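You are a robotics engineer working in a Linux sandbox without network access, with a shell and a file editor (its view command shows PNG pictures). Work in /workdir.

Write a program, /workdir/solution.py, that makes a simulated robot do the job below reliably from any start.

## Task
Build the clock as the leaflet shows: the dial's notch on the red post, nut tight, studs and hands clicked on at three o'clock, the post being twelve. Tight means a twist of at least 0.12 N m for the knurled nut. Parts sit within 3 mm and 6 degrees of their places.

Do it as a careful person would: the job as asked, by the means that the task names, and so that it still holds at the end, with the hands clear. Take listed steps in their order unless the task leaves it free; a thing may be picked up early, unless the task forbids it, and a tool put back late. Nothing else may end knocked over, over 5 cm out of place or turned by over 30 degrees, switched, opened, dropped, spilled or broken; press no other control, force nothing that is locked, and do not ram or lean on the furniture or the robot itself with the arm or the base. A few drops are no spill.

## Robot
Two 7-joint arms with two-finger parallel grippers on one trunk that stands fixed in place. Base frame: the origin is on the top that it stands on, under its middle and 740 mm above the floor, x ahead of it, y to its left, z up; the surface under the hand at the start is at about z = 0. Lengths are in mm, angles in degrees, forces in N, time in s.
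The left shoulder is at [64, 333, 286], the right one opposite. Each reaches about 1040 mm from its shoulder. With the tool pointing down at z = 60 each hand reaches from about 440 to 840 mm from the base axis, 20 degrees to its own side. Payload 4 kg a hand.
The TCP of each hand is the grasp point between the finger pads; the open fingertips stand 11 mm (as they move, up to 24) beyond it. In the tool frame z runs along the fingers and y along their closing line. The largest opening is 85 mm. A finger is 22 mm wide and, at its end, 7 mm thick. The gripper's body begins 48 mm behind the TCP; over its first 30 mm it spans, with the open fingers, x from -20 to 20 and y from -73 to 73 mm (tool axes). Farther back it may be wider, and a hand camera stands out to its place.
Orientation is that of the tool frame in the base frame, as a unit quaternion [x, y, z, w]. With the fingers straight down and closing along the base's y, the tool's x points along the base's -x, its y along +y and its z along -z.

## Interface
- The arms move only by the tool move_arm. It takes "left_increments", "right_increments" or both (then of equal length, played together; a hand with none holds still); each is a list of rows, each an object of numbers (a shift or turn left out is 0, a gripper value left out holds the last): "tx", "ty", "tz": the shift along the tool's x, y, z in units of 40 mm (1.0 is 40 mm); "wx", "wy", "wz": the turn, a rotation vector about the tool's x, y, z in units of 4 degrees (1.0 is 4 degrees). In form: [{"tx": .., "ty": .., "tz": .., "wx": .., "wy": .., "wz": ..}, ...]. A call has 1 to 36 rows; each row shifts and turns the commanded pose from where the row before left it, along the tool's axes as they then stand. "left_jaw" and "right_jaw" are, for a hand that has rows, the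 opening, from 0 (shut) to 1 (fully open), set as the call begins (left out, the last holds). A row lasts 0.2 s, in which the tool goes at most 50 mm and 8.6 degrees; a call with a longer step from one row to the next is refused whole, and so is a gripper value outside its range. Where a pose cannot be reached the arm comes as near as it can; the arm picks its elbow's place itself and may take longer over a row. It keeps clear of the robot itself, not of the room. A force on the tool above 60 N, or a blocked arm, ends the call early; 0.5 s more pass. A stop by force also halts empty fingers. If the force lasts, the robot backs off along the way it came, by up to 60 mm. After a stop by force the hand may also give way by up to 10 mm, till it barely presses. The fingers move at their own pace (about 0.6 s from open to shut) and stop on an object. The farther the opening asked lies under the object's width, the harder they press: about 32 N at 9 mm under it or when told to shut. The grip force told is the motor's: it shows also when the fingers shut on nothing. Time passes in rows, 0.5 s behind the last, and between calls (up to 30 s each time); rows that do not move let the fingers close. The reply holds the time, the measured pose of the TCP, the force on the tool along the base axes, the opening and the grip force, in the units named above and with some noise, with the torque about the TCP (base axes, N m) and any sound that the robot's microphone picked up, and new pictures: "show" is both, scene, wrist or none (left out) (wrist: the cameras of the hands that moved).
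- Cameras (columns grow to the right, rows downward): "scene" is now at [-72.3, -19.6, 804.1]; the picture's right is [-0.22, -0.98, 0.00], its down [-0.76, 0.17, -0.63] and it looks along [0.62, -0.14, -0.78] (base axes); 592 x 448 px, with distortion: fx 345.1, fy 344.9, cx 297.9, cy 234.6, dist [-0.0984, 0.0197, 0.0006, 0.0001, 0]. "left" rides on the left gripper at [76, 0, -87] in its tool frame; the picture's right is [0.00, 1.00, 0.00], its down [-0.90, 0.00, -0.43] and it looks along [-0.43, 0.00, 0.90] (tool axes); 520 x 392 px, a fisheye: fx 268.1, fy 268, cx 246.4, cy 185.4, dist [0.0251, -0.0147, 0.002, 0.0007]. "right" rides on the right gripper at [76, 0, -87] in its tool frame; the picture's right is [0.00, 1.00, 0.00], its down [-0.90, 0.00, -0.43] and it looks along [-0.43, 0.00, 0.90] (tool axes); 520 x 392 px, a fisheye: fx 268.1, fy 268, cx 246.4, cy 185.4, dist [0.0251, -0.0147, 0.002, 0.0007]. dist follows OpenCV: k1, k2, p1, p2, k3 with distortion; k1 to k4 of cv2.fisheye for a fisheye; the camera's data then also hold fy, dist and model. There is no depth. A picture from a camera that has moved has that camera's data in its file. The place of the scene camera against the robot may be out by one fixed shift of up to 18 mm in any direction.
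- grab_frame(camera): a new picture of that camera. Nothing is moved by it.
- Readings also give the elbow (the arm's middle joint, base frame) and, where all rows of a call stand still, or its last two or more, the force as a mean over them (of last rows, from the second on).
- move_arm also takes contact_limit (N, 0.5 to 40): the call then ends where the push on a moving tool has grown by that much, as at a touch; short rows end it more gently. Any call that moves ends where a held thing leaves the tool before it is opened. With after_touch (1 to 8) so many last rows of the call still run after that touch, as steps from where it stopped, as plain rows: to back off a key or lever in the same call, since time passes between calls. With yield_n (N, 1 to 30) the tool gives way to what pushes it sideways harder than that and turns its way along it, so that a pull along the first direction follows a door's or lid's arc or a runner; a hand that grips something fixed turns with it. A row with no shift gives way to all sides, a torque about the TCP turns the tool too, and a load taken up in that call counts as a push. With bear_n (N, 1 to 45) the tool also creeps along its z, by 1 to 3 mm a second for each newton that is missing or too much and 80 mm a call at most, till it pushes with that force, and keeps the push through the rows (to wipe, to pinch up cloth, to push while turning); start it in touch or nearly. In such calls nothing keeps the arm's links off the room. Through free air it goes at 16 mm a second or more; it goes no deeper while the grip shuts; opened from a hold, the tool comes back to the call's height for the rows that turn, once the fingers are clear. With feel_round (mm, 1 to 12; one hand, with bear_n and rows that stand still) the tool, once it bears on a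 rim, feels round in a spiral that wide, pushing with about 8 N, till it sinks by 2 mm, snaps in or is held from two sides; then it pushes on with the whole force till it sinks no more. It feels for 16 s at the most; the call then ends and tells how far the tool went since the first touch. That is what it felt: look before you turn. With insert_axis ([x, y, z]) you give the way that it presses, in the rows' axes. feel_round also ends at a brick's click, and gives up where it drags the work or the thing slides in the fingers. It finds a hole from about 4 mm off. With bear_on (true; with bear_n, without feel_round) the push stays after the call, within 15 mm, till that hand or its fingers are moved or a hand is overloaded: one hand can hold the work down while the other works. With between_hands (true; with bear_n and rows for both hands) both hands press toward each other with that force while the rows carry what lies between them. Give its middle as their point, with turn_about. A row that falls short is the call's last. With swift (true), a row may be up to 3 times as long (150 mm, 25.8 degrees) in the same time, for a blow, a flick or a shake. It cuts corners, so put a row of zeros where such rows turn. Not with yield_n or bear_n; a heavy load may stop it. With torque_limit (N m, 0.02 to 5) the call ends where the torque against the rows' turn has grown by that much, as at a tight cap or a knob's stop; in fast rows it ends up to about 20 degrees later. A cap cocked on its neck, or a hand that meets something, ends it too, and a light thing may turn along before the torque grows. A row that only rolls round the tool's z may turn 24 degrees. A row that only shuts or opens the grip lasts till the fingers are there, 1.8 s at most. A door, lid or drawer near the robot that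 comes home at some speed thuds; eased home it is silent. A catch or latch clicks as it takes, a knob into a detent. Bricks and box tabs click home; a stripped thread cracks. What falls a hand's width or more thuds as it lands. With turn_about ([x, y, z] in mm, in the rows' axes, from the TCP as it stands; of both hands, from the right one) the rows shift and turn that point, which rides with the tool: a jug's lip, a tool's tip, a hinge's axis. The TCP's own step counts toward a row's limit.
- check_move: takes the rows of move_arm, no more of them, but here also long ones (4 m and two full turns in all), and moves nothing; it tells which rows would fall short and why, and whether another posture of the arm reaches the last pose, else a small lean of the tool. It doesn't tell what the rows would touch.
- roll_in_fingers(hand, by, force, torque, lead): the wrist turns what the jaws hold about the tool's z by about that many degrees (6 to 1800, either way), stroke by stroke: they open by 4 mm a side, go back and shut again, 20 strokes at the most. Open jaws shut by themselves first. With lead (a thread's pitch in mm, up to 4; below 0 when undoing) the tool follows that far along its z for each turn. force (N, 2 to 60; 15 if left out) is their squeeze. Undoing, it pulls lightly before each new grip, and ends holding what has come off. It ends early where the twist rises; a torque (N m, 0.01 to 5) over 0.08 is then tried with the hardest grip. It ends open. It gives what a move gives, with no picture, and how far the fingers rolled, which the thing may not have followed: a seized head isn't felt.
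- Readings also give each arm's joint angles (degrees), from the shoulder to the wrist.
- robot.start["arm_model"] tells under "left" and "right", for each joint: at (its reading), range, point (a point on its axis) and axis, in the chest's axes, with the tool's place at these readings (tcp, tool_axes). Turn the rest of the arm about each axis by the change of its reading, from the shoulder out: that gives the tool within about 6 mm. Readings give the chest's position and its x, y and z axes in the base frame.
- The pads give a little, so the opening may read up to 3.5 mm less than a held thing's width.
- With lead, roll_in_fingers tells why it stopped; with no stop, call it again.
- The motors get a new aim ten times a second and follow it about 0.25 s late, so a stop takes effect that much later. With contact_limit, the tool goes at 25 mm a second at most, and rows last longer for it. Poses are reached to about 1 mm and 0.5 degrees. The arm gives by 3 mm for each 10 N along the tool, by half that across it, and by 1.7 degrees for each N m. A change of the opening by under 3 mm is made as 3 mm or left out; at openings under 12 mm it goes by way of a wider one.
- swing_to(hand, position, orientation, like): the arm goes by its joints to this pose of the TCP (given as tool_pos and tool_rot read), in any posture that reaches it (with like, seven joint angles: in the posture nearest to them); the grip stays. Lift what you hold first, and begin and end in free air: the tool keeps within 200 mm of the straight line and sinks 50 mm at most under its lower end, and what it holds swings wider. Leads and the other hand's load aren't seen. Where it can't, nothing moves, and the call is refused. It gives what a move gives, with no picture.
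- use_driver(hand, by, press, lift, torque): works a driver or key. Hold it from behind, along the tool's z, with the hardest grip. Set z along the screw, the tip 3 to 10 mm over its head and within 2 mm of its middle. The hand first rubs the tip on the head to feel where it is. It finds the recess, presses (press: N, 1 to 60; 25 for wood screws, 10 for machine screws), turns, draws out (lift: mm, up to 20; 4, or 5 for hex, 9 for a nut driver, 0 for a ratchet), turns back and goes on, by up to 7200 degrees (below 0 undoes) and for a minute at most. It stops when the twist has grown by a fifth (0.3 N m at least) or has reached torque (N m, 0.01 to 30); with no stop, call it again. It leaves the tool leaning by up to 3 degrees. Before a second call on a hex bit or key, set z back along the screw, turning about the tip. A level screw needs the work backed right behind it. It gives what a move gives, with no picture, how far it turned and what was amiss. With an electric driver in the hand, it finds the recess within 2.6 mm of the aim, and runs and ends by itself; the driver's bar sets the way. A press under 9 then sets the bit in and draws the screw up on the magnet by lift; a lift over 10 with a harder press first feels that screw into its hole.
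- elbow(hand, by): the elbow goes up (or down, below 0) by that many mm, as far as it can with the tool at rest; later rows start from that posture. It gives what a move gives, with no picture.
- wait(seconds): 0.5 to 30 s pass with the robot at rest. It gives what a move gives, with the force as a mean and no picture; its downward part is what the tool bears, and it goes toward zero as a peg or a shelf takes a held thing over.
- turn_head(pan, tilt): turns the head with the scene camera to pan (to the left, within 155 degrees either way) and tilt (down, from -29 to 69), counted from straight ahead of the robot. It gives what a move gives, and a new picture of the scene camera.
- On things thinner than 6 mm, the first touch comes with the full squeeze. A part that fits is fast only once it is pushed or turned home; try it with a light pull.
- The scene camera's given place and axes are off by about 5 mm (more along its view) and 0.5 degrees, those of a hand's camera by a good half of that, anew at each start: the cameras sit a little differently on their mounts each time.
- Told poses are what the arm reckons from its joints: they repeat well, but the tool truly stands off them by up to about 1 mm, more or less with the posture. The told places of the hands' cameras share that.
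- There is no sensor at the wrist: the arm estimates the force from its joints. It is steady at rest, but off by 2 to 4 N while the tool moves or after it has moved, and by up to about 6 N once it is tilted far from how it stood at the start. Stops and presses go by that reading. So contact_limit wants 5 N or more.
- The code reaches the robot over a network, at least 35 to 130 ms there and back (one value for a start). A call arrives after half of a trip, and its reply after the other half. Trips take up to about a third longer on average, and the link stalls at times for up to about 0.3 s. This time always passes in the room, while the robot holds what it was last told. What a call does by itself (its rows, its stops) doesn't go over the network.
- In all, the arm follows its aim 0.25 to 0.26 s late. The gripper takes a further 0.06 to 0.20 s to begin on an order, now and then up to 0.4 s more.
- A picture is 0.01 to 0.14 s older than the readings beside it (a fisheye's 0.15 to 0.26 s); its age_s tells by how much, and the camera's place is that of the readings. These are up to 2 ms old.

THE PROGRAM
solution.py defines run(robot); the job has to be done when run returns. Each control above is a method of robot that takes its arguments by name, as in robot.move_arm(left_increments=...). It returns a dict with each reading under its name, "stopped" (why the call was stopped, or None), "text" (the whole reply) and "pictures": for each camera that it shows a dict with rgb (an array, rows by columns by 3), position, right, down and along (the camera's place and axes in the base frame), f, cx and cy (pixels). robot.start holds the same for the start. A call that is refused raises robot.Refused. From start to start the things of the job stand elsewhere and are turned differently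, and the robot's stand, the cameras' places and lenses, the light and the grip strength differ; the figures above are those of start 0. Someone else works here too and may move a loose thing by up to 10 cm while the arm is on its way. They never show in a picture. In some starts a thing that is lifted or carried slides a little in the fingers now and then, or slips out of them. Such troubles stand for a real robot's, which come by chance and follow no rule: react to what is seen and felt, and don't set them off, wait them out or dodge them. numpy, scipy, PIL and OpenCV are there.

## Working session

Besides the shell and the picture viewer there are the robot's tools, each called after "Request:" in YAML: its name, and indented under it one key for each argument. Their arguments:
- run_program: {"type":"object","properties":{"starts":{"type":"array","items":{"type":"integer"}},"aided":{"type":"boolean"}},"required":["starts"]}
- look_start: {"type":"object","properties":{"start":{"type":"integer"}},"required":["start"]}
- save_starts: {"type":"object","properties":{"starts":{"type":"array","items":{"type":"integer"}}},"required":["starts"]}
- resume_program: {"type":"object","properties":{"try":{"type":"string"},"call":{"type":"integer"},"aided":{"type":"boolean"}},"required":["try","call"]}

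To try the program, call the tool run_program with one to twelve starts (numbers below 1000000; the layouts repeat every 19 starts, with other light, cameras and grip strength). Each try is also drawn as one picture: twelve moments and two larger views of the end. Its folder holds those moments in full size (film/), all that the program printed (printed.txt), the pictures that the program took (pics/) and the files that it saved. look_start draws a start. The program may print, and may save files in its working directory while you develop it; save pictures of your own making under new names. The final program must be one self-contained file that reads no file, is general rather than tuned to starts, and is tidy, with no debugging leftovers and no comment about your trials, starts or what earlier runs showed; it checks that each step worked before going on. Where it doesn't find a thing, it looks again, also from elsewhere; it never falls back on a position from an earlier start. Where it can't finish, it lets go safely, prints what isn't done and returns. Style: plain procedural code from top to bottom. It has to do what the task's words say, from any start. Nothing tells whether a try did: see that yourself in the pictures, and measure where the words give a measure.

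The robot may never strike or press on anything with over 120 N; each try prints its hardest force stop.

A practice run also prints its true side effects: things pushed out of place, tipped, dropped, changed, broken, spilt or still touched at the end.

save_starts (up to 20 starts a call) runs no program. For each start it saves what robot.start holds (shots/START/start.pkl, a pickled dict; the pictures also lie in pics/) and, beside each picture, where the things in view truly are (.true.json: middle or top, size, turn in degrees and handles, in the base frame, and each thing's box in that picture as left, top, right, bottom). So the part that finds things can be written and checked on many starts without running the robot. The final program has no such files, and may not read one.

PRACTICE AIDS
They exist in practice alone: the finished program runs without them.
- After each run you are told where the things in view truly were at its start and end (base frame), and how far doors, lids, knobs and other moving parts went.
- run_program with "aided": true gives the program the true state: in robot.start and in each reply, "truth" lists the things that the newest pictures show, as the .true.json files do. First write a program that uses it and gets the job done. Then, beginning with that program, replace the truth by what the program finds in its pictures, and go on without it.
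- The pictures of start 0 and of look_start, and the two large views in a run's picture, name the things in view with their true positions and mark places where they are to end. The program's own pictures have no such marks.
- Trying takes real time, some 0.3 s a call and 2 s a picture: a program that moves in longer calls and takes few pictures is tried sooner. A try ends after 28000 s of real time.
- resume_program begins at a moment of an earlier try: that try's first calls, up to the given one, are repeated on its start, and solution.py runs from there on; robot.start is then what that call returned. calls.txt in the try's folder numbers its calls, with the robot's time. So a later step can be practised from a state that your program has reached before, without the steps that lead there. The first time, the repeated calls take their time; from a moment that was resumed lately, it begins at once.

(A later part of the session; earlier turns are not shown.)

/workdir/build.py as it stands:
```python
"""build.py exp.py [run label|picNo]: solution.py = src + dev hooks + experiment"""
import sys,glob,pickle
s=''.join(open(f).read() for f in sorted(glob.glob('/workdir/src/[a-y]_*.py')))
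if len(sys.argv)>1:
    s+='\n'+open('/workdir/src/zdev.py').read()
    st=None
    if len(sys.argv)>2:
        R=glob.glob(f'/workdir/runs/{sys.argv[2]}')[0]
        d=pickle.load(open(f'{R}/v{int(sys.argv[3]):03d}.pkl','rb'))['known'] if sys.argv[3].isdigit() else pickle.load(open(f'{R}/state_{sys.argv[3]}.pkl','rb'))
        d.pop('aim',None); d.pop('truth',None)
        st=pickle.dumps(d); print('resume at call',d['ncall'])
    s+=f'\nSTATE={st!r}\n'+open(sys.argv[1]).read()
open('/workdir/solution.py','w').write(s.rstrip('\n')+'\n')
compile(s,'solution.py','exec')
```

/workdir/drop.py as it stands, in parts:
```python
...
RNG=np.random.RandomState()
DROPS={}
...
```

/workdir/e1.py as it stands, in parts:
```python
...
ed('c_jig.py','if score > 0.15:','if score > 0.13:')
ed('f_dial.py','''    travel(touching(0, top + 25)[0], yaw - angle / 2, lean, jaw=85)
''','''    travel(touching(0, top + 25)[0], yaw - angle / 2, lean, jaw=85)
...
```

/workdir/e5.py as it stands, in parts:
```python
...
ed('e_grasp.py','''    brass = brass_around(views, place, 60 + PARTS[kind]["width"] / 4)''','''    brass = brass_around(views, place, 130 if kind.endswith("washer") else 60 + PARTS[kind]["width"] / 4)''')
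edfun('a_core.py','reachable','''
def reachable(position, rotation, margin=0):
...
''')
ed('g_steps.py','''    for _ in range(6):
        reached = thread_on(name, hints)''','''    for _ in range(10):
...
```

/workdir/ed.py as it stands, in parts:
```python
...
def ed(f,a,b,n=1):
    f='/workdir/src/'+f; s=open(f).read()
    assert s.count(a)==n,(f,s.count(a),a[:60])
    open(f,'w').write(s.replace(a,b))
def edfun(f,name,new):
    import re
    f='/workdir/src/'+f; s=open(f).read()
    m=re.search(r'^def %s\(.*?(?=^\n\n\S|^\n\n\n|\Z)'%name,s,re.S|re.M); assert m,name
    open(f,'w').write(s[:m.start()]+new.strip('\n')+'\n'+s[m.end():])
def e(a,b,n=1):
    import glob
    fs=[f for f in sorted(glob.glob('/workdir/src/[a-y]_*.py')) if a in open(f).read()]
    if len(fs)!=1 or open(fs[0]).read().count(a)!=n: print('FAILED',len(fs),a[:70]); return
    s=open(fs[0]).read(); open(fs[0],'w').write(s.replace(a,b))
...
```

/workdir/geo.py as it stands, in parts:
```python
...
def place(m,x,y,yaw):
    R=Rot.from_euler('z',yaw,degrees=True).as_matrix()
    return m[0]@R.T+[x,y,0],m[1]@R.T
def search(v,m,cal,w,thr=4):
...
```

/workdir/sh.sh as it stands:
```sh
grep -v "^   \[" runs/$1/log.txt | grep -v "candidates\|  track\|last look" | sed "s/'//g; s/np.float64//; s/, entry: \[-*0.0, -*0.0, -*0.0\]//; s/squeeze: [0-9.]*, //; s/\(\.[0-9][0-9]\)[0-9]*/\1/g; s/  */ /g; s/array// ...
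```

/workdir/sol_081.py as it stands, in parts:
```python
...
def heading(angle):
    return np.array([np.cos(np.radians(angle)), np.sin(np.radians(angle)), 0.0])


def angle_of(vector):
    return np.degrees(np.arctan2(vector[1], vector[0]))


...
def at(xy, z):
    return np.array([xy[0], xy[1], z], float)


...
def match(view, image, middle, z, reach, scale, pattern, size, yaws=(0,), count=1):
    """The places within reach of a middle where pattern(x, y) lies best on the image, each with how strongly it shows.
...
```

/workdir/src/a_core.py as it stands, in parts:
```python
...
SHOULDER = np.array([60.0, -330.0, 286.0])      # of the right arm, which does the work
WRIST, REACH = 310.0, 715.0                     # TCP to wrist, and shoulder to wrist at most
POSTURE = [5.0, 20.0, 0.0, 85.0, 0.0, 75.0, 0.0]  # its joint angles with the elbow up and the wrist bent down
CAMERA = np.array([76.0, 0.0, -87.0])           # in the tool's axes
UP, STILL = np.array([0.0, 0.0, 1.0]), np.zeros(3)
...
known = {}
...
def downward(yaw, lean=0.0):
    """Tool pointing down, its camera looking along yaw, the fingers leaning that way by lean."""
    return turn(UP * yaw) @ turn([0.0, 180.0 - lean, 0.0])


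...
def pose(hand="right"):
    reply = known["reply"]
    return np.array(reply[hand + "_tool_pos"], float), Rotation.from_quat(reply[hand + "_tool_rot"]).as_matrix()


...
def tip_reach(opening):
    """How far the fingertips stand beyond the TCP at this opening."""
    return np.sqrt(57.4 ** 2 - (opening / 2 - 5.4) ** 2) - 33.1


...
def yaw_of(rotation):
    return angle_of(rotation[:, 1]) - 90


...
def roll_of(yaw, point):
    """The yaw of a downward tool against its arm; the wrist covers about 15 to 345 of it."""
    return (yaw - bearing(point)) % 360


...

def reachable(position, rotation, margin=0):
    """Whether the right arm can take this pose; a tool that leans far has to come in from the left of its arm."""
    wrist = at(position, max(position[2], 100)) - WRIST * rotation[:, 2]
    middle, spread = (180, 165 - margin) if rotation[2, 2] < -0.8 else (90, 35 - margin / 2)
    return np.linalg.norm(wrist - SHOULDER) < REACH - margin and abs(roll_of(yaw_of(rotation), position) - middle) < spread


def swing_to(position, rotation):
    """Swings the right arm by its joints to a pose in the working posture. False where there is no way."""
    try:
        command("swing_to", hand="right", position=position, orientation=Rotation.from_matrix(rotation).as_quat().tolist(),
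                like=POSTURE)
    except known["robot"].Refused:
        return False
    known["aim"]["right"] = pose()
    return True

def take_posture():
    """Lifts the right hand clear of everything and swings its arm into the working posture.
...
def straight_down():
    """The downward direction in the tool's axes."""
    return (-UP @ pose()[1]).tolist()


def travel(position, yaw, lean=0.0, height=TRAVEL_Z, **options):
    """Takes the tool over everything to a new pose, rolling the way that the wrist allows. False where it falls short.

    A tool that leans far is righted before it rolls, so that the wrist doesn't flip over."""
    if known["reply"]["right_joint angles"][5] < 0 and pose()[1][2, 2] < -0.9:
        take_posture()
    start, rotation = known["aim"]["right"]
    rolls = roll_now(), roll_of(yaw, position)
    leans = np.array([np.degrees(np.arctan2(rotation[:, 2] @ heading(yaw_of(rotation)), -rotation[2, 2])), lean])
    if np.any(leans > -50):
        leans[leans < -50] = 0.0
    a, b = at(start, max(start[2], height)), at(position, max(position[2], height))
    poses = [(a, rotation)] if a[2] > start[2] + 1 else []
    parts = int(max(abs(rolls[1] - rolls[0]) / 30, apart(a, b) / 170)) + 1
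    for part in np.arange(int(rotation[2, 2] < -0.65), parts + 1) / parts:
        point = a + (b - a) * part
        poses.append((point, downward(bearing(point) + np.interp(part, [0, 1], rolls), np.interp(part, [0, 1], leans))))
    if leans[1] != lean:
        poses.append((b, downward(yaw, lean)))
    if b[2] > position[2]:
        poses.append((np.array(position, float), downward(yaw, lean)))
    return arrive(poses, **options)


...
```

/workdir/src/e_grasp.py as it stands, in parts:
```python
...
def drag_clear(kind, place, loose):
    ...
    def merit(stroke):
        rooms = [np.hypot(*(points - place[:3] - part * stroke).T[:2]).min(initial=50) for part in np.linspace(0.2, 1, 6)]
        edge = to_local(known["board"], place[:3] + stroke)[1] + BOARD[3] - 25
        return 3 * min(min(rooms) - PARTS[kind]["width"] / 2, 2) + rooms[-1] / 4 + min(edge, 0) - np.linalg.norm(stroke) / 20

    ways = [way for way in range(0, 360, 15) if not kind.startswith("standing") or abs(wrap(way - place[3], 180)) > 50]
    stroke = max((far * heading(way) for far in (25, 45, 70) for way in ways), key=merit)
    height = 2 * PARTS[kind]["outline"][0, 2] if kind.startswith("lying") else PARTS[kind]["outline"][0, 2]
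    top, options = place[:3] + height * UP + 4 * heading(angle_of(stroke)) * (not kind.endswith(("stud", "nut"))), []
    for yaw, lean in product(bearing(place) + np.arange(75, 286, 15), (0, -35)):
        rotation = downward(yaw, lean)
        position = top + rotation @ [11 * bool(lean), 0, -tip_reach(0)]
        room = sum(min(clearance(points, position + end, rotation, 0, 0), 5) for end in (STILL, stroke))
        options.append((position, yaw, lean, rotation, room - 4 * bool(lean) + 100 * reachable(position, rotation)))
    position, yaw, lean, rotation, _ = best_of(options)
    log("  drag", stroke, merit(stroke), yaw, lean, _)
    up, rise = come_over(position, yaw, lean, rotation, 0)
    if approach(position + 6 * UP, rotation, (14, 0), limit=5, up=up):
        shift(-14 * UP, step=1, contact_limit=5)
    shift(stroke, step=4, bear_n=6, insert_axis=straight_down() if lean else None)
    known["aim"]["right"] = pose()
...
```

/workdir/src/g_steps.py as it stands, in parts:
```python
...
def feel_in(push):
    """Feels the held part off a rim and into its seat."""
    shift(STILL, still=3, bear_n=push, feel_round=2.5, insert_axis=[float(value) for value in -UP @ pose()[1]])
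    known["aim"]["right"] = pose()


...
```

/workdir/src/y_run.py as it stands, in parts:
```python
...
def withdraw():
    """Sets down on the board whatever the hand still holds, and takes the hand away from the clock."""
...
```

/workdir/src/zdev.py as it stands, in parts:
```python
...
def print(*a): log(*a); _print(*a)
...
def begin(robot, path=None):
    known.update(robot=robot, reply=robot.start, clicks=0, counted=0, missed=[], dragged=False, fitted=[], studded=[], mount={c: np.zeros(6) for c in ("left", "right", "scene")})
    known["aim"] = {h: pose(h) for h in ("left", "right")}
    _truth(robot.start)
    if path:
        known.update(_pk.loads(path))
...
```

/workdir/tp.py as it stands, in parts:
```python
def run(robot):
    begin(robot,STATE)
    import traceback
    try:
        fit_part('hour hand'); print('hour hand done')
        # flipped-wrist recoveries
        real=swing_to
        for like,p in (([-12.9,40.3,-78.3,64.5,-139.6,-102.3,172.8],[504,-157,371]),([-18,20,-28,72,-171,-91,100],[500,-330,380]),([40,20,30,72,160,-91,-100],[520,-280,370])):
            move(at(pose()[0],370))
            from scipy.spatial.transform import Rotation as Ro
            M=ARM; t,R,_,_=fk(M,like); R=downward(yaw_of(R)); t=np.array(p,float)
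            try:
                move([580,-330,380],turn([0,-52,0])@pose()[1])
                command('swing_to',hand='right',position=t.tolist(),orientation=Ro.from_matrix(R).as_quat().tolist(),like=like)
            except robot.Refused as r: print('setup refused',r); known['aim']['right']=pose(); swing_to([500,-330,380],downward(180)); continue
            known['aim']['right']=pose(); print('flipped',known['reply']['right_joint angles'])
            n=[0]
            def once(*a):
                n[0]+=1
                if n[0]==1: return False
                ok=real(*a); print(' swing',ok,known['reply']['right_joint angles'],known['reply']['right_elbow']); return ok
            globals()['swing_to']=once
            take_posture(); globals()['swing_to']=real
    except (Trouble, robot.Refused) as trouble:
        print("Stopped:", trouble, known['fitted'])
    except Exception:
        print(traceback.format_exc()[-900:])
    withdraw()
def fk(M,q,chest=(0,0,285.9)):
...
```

View /workdir/runs/085_start238/film.png

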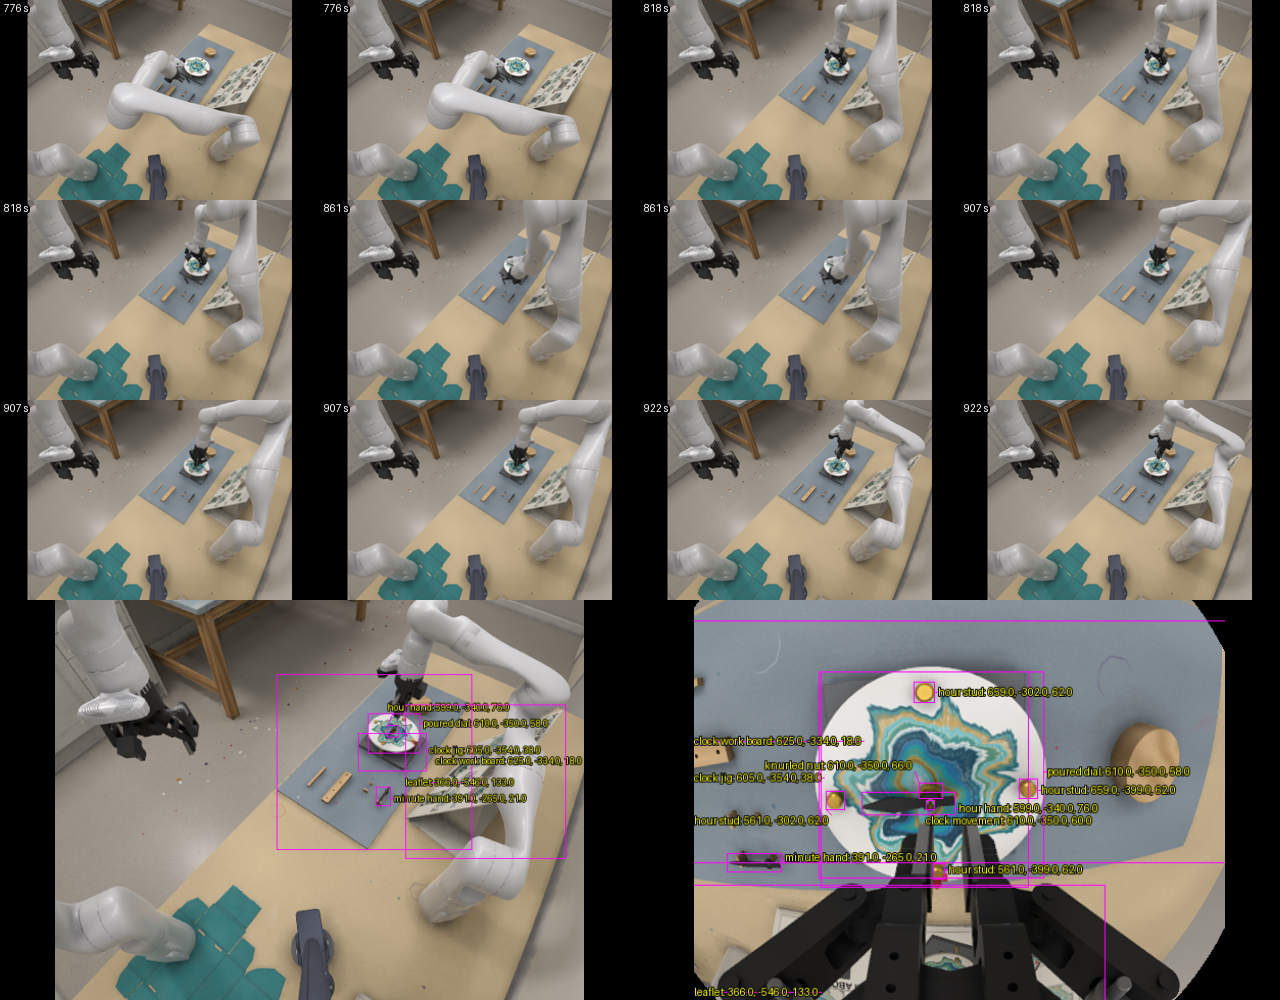

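```bash
cd /workdir && head -c 700 runs/083_start238/texts.txt; cat > js.py <<'EOF'
import glob,re,numpy as np,json
from scipy.spatial.transform import Rotation
import sol_081 as s
rows=[]
for f in sorted(glob.glob('runs/0[5-8]*/texts.txt')):
    for blk in re.split(r'\n(?=\[\d+\] )',open(f).read()):
        try:
            g=lambda k: json.loads(re.search(re.escape(k)+r'"?: (\[[^\]]*\])',blk).group(1))
            rows.append((f.split('/')[1],int(re.match(r'\[(\d+)',blk).group(1)),g('right_tool_pos'),g('right_tool_rot'),g('right_joint angles'),g('right_elbow')))
        except Exception as e: pass
print(len(rows))
out=[]
for run,n,p,q,j,el in rows:
    p=np.array(p);R=Rotation.from_quat(q).as_matrix(); z=R[:,2]
    r=s.at(p,max(p[2],100))-310*z-s.SHOULDER; d=np.linalg.norm(r)
    pitch=np.arcsin(r[2]/d)-np.arccos(np.clip((314.5**2+d*d-418**2)/(2*314.5*d),-1,1)); h=s.heading(s.angle_of(r))
    out.append((z[2],z@(np.sin(pitch)*h-np.cos(pitch)*s.UP),z@s.heading(s.angle_of(r)+90),d,*j,*el,n))
import pickle; pickle.dump((np.array(out),[r[0] for r in rows]),open('js.pkl','wb'))
O=np.array(out); runs=np.array([r[0] for r in rows]); U=(O[:,0]<-0.8)&(O[:,-1]>3)
np.set_printoptions(suppress=True,precision=2,linewidth=170)
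print('by bend')
for a,b in zip([-1,-.2,-.1,0,.1,.2,.3,.4,.5],[-.2,-.1,0,.1,.2,.3,.4,.5,1.1]):
    m=U&(O[:,1]>a)&(O[:,1]<=b)
    if m.any(): print(a,b,m.sum(),len(set(runs[m])),'|j5|',np.percentile(abs(O[m,8]),[50,95,100]),'j6',np.percentile(O[m,9],[0,5,50]))
print('by side')
for a,b in zip([-1,-.4,-.2,-.05,.05,.1,.2,.3,.4],[-.4,-.2,-.05,.05,.1,.2,.3,.4,1]):
    m=U&(O[:,2]>a)&(O[:,2]<=b)&(O[:,9]>0)
    if m.any(): print(a,b,m.sum(),len(set(runs[m])),'elbow z',np.percentile(O[m,13],[0,5,50]),'j3',np.percentile(O[m,6],[0,5,50,100]))
m=U&(abs(O[:,8])>95)
for r in sorted(set(runs[m])): k=m&(runs==r); print(r,k.sum(),O[k][0])
EOF
python js.py
```

```text
[1] t: 1.8
left_tool_pos: [329.8, 219.9, 379.6]
left_tool_rot: [-0.002, 1.0, -0.003, 0.002]
left_ft_force: [2.2, 2.6, 2.2]
left_ft_torque: [-0.36, 0.34, 0.0]
left_finger_gap: 85.2
left_grip_force: 0.0
left_joint angles: [-21.6, -3.0, -40.0, 95.3, -2.2, 86.7, 161.5]
left_elbow: [33.0, 327.1, 706.0]
right_tool_pos: [429.6, -566.9, 331.7]
right_tool_rot: [0.0, 1.0, 0.0, 0.0]
right_ft_force: [0.3, 1.1, -0.4]
right_ft_torque: [-0.09, 0.0, 0.1]
right_finger_gap: 85.2
right_grip_force: 0.0
right_joint angles: [-13.1, 18.5, 28.3, 81.3, -8.7, 82.4, -138.7]
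right_elbow: [190.8, -366.9, 684.1]
left joints allow a turn about the tool's z of: [10.0, -360.0]
chest position: [-0.2, -0.1, 285.9]
chest axes:24523
by bend
-1 -0.2 10 2 |j5| [135.85 139.46 139.5 ] j6 [30.2  31.23 40.2 ]
-0.2 -0.1 4 2 |j5| [123.55 126.12 126.3 ] j6 [22.1  22.51 26.65]
0 0.1 1 1 |j5| [41.7 41.7 41.7] j6 [-10.3 -10.3 -10.3]
0.1 0.2 27 4 |j5| [40.8  81.19 81.8 ] j6 [-0.3   2.26 12.4 ]
0.2 0.3 63 9 |j5| [ 10.1  134.56 154.  ] j6 [-17.5 -14.5  13.9]
0.3 0.4 215 27 |j5| [ 10.6  150.63 153.  ] j6 [-35.5  -24.76  20.7 ]
0.4 0.5 214 31 |j5| [ 12.6   82.35 146.4 ] j6 [-48.8  19.9  29. ]
0.5 1.1 20250 90 |j5| [ 11.   36.6 164.3] j6 [-116.3   33.7   56.6]
by side
-1 -0.4 184 21 elbow z [297.1  353.92 487.95] j3 [-17.   -12.87  38.15  91.8 ]
-0.4 -0.2 267 40 elbow z [386.   438.41 544.9 ] j3 [-14.4  15.9  28.3  91.8]
-0.2 -0.05 555 64 elbow z [373.1 456.1 480.9] j3 [-43.9   -2.96  14.2   70.1 ]
-0.05 0.05 19049 90 elbow z [330.7 488.  582.9] j3 [-55.7  -32.36   2.3   96.2 ]
0.05 0.1 392 55 elbow z [456.9  463.65 503.5 ] j3 [-32.2  -20.51 -11.3   48.6 ]
0.1 0.2 119 32 elbow z [373.   403.91 497.1 ] j3 [-40.9  -36.06 -14.5   62.4 ]
0.2 0.3 110 29 elbow z [440.9  441.94 460.5 ] j3 [-35.1  -33.16 -15.     1.4 ]
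0.3 0.4 25 4 elbow z [454.1  456.06 568.  ] j3 [-50.4  -50.06 -26.   -13.7 ]
0.4 1 27 12 elbow z [356.   379.34 415.  ] j3 [-35.5  -35.06 -26.    67.9 ]
065_start156 8 [  -0.83    0.72   -0.52  664.11  -18.5    65.3   -50.     50.3  -100.3   -80.4   175.6   418.   -457.9   465.9   144.  ]
066_start161 7 [  -0.8     0.64    0.42  690.2    -9.9    79.7    66.1    43.3  -101.2    69.6    76.    467.2  -410.9   356.    143.  ]
067_start166 1 [  -1.      0.99   -0.    679.15  -19.4    66.9   -75.6    44.4  -116.2   -97.1   175.3   419.3  -468.    456.1   167.  ]
068_start166 1 [  -1.      0.99    0.    683.78  -16.4    62.2   -57.8    42.4  -131.7   -91.5   175.4   411.9  -443.    486.8   165.  ]
084_start238 31 [  -0.86   -0.19    0.09  288.31   30.7    28.2    35.2   137.8  -119.7    24.8   127.3   237.   -232.    655.1   518.  ]
085_start238 23 [  -0.87   -0.18   -0.01  290.71   40.3    29.2    40.5   137.4  -122.     22.1   119.    223.9  -199.9   651.    531.  ]
```

```bash
cd /workdir && grep -n "insert_axis" src/[a-y]*.py && python - <<'EOF'
from ed import *
import re
for f in ('f_dial.py','g_steps.py'):
    ed(f,'insert_axis=[float(value) for value in -UP @ pose()[1]])','insert_axis=straight_down())')
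e('''WRIST, REACH = 310.0, 715.0                     # TCP to wrist, and shoulder to wrist at most
''','''WRIST, REACH = 310.0, 715.0                     # TCP to wrist, and shoulder to wrist at most
UPPER_ARM, FOREARM = 418.0, 314.5
''')
edfun('a_core.py','reachable','''
def reachable(position, rotation, margin=0):
    """Whether the right arm can take this pose.

    A tool that leans far has to come in from the left of its arm; any other has to leave the wrist bent downwards."""
    wrist = at(position, max(position[2], 100)) - WRIST * rotation[:, 2] - SHOULDER
    distance, roll = np.linalg.norm(wrist), roll_of(yaw_of(rotation), position)
    if distance > REACH - margin:
        return False
    if rotation[2, 2] > -0.8:
        return abs(roll - 90) < 35 - margin / 2
    inner = np.arccos(min((FOREARM ** 2 + distance ** 2 - UPPER_ARM ** 2) / (2 * FOREARM * distance), 1))
    slope = np.arcsin(wrist[2] / distance) - inner
    under_forearm = np.sin(slope) * heading(angle_of(wrist)) - np.cos(slope) * UP
    return abs(roll - 180) < 165 - margin and rotation[:, 2] @ under_forearm > 0.15
'''.replace('min((FOREARM ** 2 + distance ** 2 - UPPER_ARM ** 2) / (2 * FOREARM * distance), 1)','np.clip((FOREARM ** 2 + distance ** 2 - UPPER_ARM ** 2) / (2 * FOREARM * distance), -1, 1)'))
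e('''    if known["reply"]["right_joint angles"][5] < 0 and pose()[1][2, 2] < -0.9:
        take_posture()
''','''    forearm_roll, wrist_bend = known["reply"]["right_joint angles"][4:6]
    if (abs(forearm_roll) > 110 or wrist_bend < -20) and pose()[1][2, 2] < -0.8:
        take_posture()
''')
e('''    top, options = place[:3] + height * UP + 4 * heading(angle_of(stroke)) * (not kind.endswith(("stud", "nut"))), []
''','''    flat, options = not kind.endswith(("stud", "nut")), []
''')
e('''        rotation = downward(yaw, lean)
        position = top + rotation @ [11 * bool(lean), 0, -tip_reach(0)]
''','''        rotation, ahead = downward(yaw, lean), flat * (-1.5 if lean else 4) * heading(angle_of(stroke))
        position = place[:3] + height * UP + ahead + rotation @ [11 * bool(lean), 0, -tip_reach(0)]
''')
EOF
grep -n "reachable" src/[a-y]*.py | cut -c1-170; sed -i 's/dragged=False/drags=0/' src/zdev.py; sed -i 's/^    withdraw()$/    try: withdraw()\n    except Trouble as t: print(t)/' tp.py; python build.py tp.py 083_start238 studs
```

```text
src/e_grasp.py:167:    shift(stroke, step=4, bear_n=6, insert_axis=straight_down() if lean else None)
src/f_dial.py:181:    shift(at(home - dial[:3], 0), step=4, bear_n=10, insert_axis=[float(value) for value in -UP @ pose()[1]])
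src/g_steps.py:136:    shift(STILL, still=3, bear_n=push, feel_round=2.5, insert_axis=[float(value) for value in -UP @ pose()[1]])
src/a_core.py:191:def reachable(position, rotation, margin=0):
src/e_grasp.py:68:            if not reachable(position, rotation) or not usable(grip):
src/e_grasp.py:161:        options.append((position, yaw, lean, rotation, room - 4 * bool(lean) + 100 * reachable(position, rotation)))
src/e_grasp.py:227:        if reachable(position, rotation, margin):
src/h_turn.py:27:        merit = min(room, 10) - abs(v + 50) / 100 - abs(roll - rolls[0]) / 30 + 100 * reachable(position, rotation)
resume at call 498
```

Request:
resume_program:
  try: "082_start238"
  call: 401
  aided: true

```text
start 238: the program ran to its end; ended at 987 s after 93 calls; force stops 0; side effects: none; picture: runs/086_start238/film.png
truly, at the start (base frame, mm): clock jig middle [604.0, -354.0, 38.0], turned 135.0 degrees; clock movement middle [336.0, -86.0, 30.0], turned 33.0 degrees; rubber washer middle [515.0, -96.0, 17.0], turned 135.0 degrees; poured dial middle [768.0, -508.0, 39.0], turned 100.0 degrees; brass washer middle [480.0, -61.0, 17.0], turned 135.0 degrees; knurled nut middle [520.0, -280.0, 10.0], turned 27.0 degrees; hour stud middle [505.0, -135.0, 13.0], turned -108.0 degrees; hour stud middle [421.0, -164.0, 13.0], turned -153.0 degrees; hour stud middle [497.0, -60.0, 13.0], turned -43.0 degrees; hour stud middle [453.0, -75.0, 13.0], turned 38.0 degrees; hour hand middle [437.0, -233.0, 21.0], turned 135.0 degrees; minute hand middle [391.0, -265.0, 21.0], turned 45.0 degrees; leaflet middle [375.0, -531.0, 133.0], turned 131.0 degrees; clock work board middle [624.0, -334.0, 18.0], turned 135.0 degrees
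truly, at the end (base frame, mm): clock jig middle [605.0, -354.0, 38.0], turned 135.0 degrees; poured dial middle [609.0, -351.0, 58.0], turned 135.0 degrees; knurled nut middle [609.0, -351.0, 66.0], turned -137.0 degrees; hour stud middle [658.0, -400.0, 62.0], turned -14.0 degrees; hour stud middle [658.0, -303.0, 62.0], turned 33.0 degrees; hour stud middle [560.0, -400.0, 62.0], turned -43.0 degrees; hour stud middle [560.0, -302.0, 62.0], turned -56.0 degrees; hour hand middle [598.0, -341.0, 74.0], turned 135.0 degrees; minute hand middle [391.0, -265.0, 21.0], turned 45.0 degrees; clock work board middle [625.0, -334.0, 18.0], turned 135.0 degrees; leaflet middle [375.0, -531.0, 133.0], turned 131.0 degrees
hour hand done
flipped [-13.2, 40.3, -78.7, 64.8, -139.4, -102.1, 172.7]
 swing True [2.7, -1.1, 2.9, 116.8, -0.9, 12.3, 1.4] [52.0, -336.0, 707.1]
 swing True [2.6, 17.1, 4.2, 72.5, -1.4, 90.2, 1.5] [184.1, -330.2, 687.9]
flipped [-19.8, 19.8, -30.3, 71.7, -169.9, -90.8, 99.7]
 swing True [-43.0, 0.2, -42.2, 115.7, -2.8, 12.1, 3.1] [52.9, -332.8, 706.9]
 swing True [0.8, 17.3, 1.7, 72.3, -0.7, 90.4, 0.6] [184.9, -333.9, 687.1]
flipped [36.8, 25.2, 51.8, 70.4, 160.3, -93.4, -77.2]
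 swing True [13.4, -1.4, 13.3, 117.1, 2.1, 12.2, -1.6] [51.8, -338.0, 705.8]
 swing True [3.2, 17.3, 4.8, 72.3, -1.4, 90.5, 1.3] [186.1, -328.2, 687.0]
```

```bash
cd /workdir; sh sh.sh 086_start238 | head -24; grep -o "hour hand [^;]*" runs/086_start238/truth.txt | uniq; grep "bear_n" runs/086_start238/log.txt | sed 's/insert_axis[^}]*//' | cut -c1-220;  sed 's/, /,/g' runs/086_start238/joints.txt | cut -c1-120 | tail -26; grep -c leant runs/086_start238/log.txt
```

```text
 found hour hand [ 551.63 -276.11 6.23 194.84 0. 4.18] 0.85
 lies 6.49 5.45 -0.86
 grasp ({lean: -6, yaw: 0.0, offset: [-0.2, 0.0, 26.6], tips: 1.2, room: -17.8, opening: 19}, (-165.15))
 drag [-22.5 38.97 0. ] 15.63 126.25 -35 102.41
 found hour hand [ 530.94 -243.04 0.5 204.89 0. -0.85] 0.84
 lies 1.63 0.99 -0.67
 grasp ({lean: -18, yaw: 0.0, offset: [-1.4, 0.0, 28.7], tips: 1.2, room: -2.4, opening: 16.5}, (-155.10))
 free spot 110.0 [145. -50. 13.] -105.00
 found hour hand [ 552.59 -175.95 5.55 267.87 0. 2.78] 0.95
 lies 6.53 3.59 0.01
 grasp ({lean: 0, yaw: 0.0, offset: [0.0, 0.0, 25.5], tips: 1.2, room: 3, opening: 22}, (-92.12))
 in hand hour hand [0.78 0.72] 0.91 true 14.66
 lowered to [-0.13 0.46 2.16]
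 height hour hand [-0.14 -0.11 2.61 0.24] 0.84
 pressed to [ 0.16 0.26 -0.28] [-2.2 0.9 18.7] True
 height hour hand [-0.33 0.56 -0.25 0.36] 0.78
hour hand done
flipped [-13.2, 40.3, -78.7, 64.8, -139.4, -102.1, 172.7]
 swing True [2.7, -1.1, 2.9, 116.8, -0.9, 12.3, 1.4] [52.0, -336.0, 707.1]
 swing True [2.6, 17.1, 4.2, 72.5, -1.4, 90.2, 1.5] [184.1, -330.2, 687.9]
flipped [-19.8, 19.8, -30.3, 71.7, -169.9, -90.8, 99.7]
 swing True [-43.0, 0.2, -42.2, 115.7, -2.8, 12.1, 3.1] [52.9, -332.8, 706.9]
 swing True [0.8, 17.3, 1.7, 72.3, -0.7, 90.4, 0.6] [184.9, -333.9, 687.1]
flipped [36.8, 25.2, 51.8, 70.4, 160.3, -93.4, -77.2]
hour hand [538.0, -280.0, 8.0] y-164.0 t4
hour hand [520.0, -248.0, 8.0] y-154.0 t5
hour hand [493.0, -166.0, 148.0] y-142.0 t24
hour hand [553.0, -190.0, 8.0] y-92.0 t5
hour hand [542.0, -181.0, 102.0] y154.0 t1
hour hand [596.0, -339.0, 102.0] y137.0 t2
hour hand [598.0, -341.0, 76.0] y135.0 t0
hour hand [598.0, -341.0, 74.0] y135.0 t0
   [510] t808 {right: 12, bear_n: 6, } p[528.9, -236.4, 37.0] e[ 2.  -2.3 -2.2] F[2.3, -2.2, 7.3] g0.0/20.3  
[565] move<shift [19.8,48.2,40.2,82.6,-33.2,61.0,71.5] p[608.7,-350.7,101.1]
[566] move<press_home [19.8,46.4,40.8,80.6,-31.2,64.5,70.0] p[608.9,-351.3,126.1]
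[567] move<shift [19.8,46.4,40.7,80.6,-31.2,64.5,69.9] p[608.7,-351.4,125.9]
[569] move<run [16.2,37.5,45.6,48.4,-26.0,101.8,61.4] p[608.7,-350.0,369.7]
[570] move<run [50.2,-3.0,48.2,117.7,16.3,12.8,29.0] p[580.7,-329.3,379.0]
[571] <module><_run_code [-13.2,40.3,-78.7,64.8,-139.4,-102.1,172.7] p[503.7,-157.2,371.1]
[572] move<take_posture [-13.2,40.4,-78.7,64.9,-139.4,-102.0,172.6] p[503.9,-157.2,369.9]
[573] move<take_posture [-70.3,34.7,-104.9,115.2,-96.2,-48.1,153.9] p[579.8,-329.9,379.7]
[574] once<take_posture [2.7,-1.1,2.9,116.8,-0.9,12.3,1.4] p[579.7,-329.8,380.0]
[575] once<take_posture [2.6,17.1,4.2,72.5,-1.4,90.2,1.5] p[500.0,-329.5,380.1]
[576] move<run [2.6,17.2,4.2,74.4,-1.4,88.3,1.5] p[499.9,-329.7,369.3]
[577] move<run [2.7,-1.0,2.8,116.5,0.4,12.7,0.1] p[580.1,-330.2,379.3]
[578] <module><_run_code [-19.8,19.8,-30.3,71.7,-169.9,-90.8,99.7] p[500.4,-329.9,379.6]
[579] move<take_posture [-20.0,19.9,-30.4,73.5,-169.9,-89.0,99.5] p[499.8,-329.9,369.8]
[580] move<take_posture [-73.6,2.0,-74.0,114.6,-172.5,-13.4,102.5] p[579.5,-330.0,380.3]
[581] once<take_posture [-43.0,0.2,-42.2,115.7,-2.8,12.1,3.1] p[580.4,-330.1,380.0]
[582] once<take_posture [0.8,17.3,1.7,72.3,-0.7,90.4,0.6] p[499.9,-329.9,380.0]
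[583] move<run [0.8,17.4,1.6,74.1,-0.7,88.6,0.7] p[500.0,-329.9,369.8]
[584] move<run [0.4,-0.9,0.7,116.5,-1.2,12.6,1.6] p[580.3,-329.6,379.8]
[585] <module><_run_code [36.8,25.2,51.8,70.4,160.3,-93.4,-77.2] p[520.2,-280.1,369.8]
[586] move<take_posture [36.8,25.2,51.8,70.4,160.3,-93.4,-77.2] p[520.2,-279.9,370.1]
[587] move<take_posture [118.0,4.8,126.3,118.0,143.2,-15.6,-50.1] p[580.1,-330.3,380.8]
[588] once<take_posture [13.4,-1.4,13.3,117.1,2.1,12.2,-1.6] p[579.8,-330.0,380.0]
[589] once<take_posture [3.2,17.3,4.8,72.3,-1.4,90.5,1.3] p[499.8,-329.5,379.9]
[590] move<withdraw [3.2,17.3,4.8,72.3,-1.4,90.5,1.3] p[499.9,-329.5,379.8]
[591] arrive<travel [15.8,19.8,-2.8,87.3,1.1,72.7,-18.4] p[481.8,-193.6,279.8]
0
```

```bash
cd /workdir && cp -r src src_bak086 && cat drop.py; cat dd.py | head -30
```

```text
_bo=bring_over
RNG=np.random.RandomState()
DROPS={}
def bring_over(grip, seat, ways):
    if DROPS.get(grip['kind']):
        how=DROPS[grip['kind']].pop(0)
        here,jig=pose()[0],known['jig']; far=apart(here,jig); d=heading(angle_of(here-jig[:3])) if far>100 else heading(known['board'][3])
        if how=='low' and far>175: p=at(jig,here[2])+d*RNG.uniform(170,far)
        elif how=='dial': p=at(jig,125)+d*RNG.uniform(25,70)
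        elif how=='mid': p=at(jig,125)+d*RNG.uniform(90,160)
        else: p=at(jig,RNG.uniform(80,125))+d*min(far,170)
        moving=how!='high' and apart(here,p)>50
        travel(p+moving*45*d, yaw_of(pose()[1]), grip['lean'], height=p[2])
        move(p-moving*15*d,step=16,jaw=PARTS[grip['kind']]['width']+10,still=2); known['lost']=pose()[0]
        look(); T=tru({'movement':'clock movement','nut':'knurled nut','stud':'hour stud'}.get(grip['kind'],grip['kind']))
        T=min(T,key=lambda t:apart(t['centre'],p)) if T else None
        log('DROP',grip['kind'],how,T and (np.round(to_local(known['board'],T['centre'])),T['centre'],T['tilt']))
        return None
    return _bo(grip, seat, ways)
def run(robot):
    begin(robot,STATE)
    RNG.seed(int(abs(robot.start['right_tool_pos'][0]*10)))
    DROPS.update({k:list(v) for k,v in PLAN.items()})
    import traceback
    try:
        if STATE is None: survey(); mark('survey')
        for name, step in STEPS[:LAST]:
            if name in known['fitted']: continue
            step(); known["fitted"].append(name); mark(name.replace(' ','_'))
        print('all done')
    except Trouble as trouble:
        print("Stopped:", trouble, known['fitted'])
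    except Exception:
        print(traceback.format_exc()[-900:])
    withdraw()
RNG=np.random.RandomState()
def lay_dial(dial, way):
    def carrying(middle, z, way, tilt):
        return at(middle, z) - pinching(way, tilt) @ [0, -3, DIAL_RADIUS - PINCH_DEPTH + tip_reach(6)], pinching(way, tilt)
    jig = known["jig"]
    final = way + wrap(jig[3] - dial[3])
    f=RNG.uniform(0.15,0.97)
    a=carrying(dial, TRAVEL_Z, way, 20); b=carrying(jig, TRAVEL_Z, final, 8)
    def mix(f): return a[0]+(b[0]-a[0])*f, a[1]@turn(turn_vector(a[1].T@b[1])*f)
    arrive([a, mix(max(f-0.15,0))], step=20, swing=4, still=0)
    follow("right",[mix(f)], step=12, swing=4, still=3, jaw=70)
    arrive([(known["aim"]["right"][0] + 80 * UP-30*heading(way), known["aim"]["right"][1])])
    middle=(jig[:3]+dial[:3])/2
    arrive([(at(middle, 230) - 60 * heading(final), downward(final - 90))], jaw=85)
    travel(at(middle, 280) - 60 * heading(bearing(middle)), bearing(middle) + 180, -15, jaw=85); look()
    T=tru('poured dial')[0]; c=np.array(T['centre'])
    print('DROP f %.2f'%f,'board',np.round(to_local(known['board'],c)),'from shaft',round(apart(c,jig)),'from ped',round(apart(c,dial)),'tilt',T['tilt'])
    for side in (-1,1):
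        travel(at(c, 220) - 85 * heading(bearing(c))+side*60*heading(bearing(c)+90), bearing(c) + 180, min(lean_for(c), -20), jaw=85); look()
    mark('dropped')
    raise Trouble('dropped')
def run(robot):
    begin(robot,STATE)
    RNG.seed(int(abs(robot.start['right_tool_pos'][0]*10)))
    import traceback
    try:
        if STATE is None: survey(); mark('survey')
        for name, step in STEPS[:3]:
            if name in known['fitted']: continue
            step(); known["fitted"].append(name); mark(name.replace(' ','_'))
```

```bash
cd /workdir && python - <<'EOF'
s=open('drop.py').read()
s=s.replace("    DROPS.update({k:list(v) for k,v in PLAN.items()})\n","""    for k in [RNG.choice(['movement','rubber washer','brass washer']), RNG.choice(['nut','stud']), 'hour hand', 'minute hand']:
        DROPS[k]=[RNG.choice(['mid','mid','low','high']+['dial']*(k not in ('movement','rubber washer')))]
""").replace("STEPS[:LAST]","STEPS").replace("except Trouble as trouble","except (Trouble, robot.Refused) as trouble").replace("    withdraw()","    try: withdraw()\n    except Trouble as t: print(t)")
open('drop2.py','w').write(s)
EOF
python build.py drop2.py
```

```text
(no output)
```

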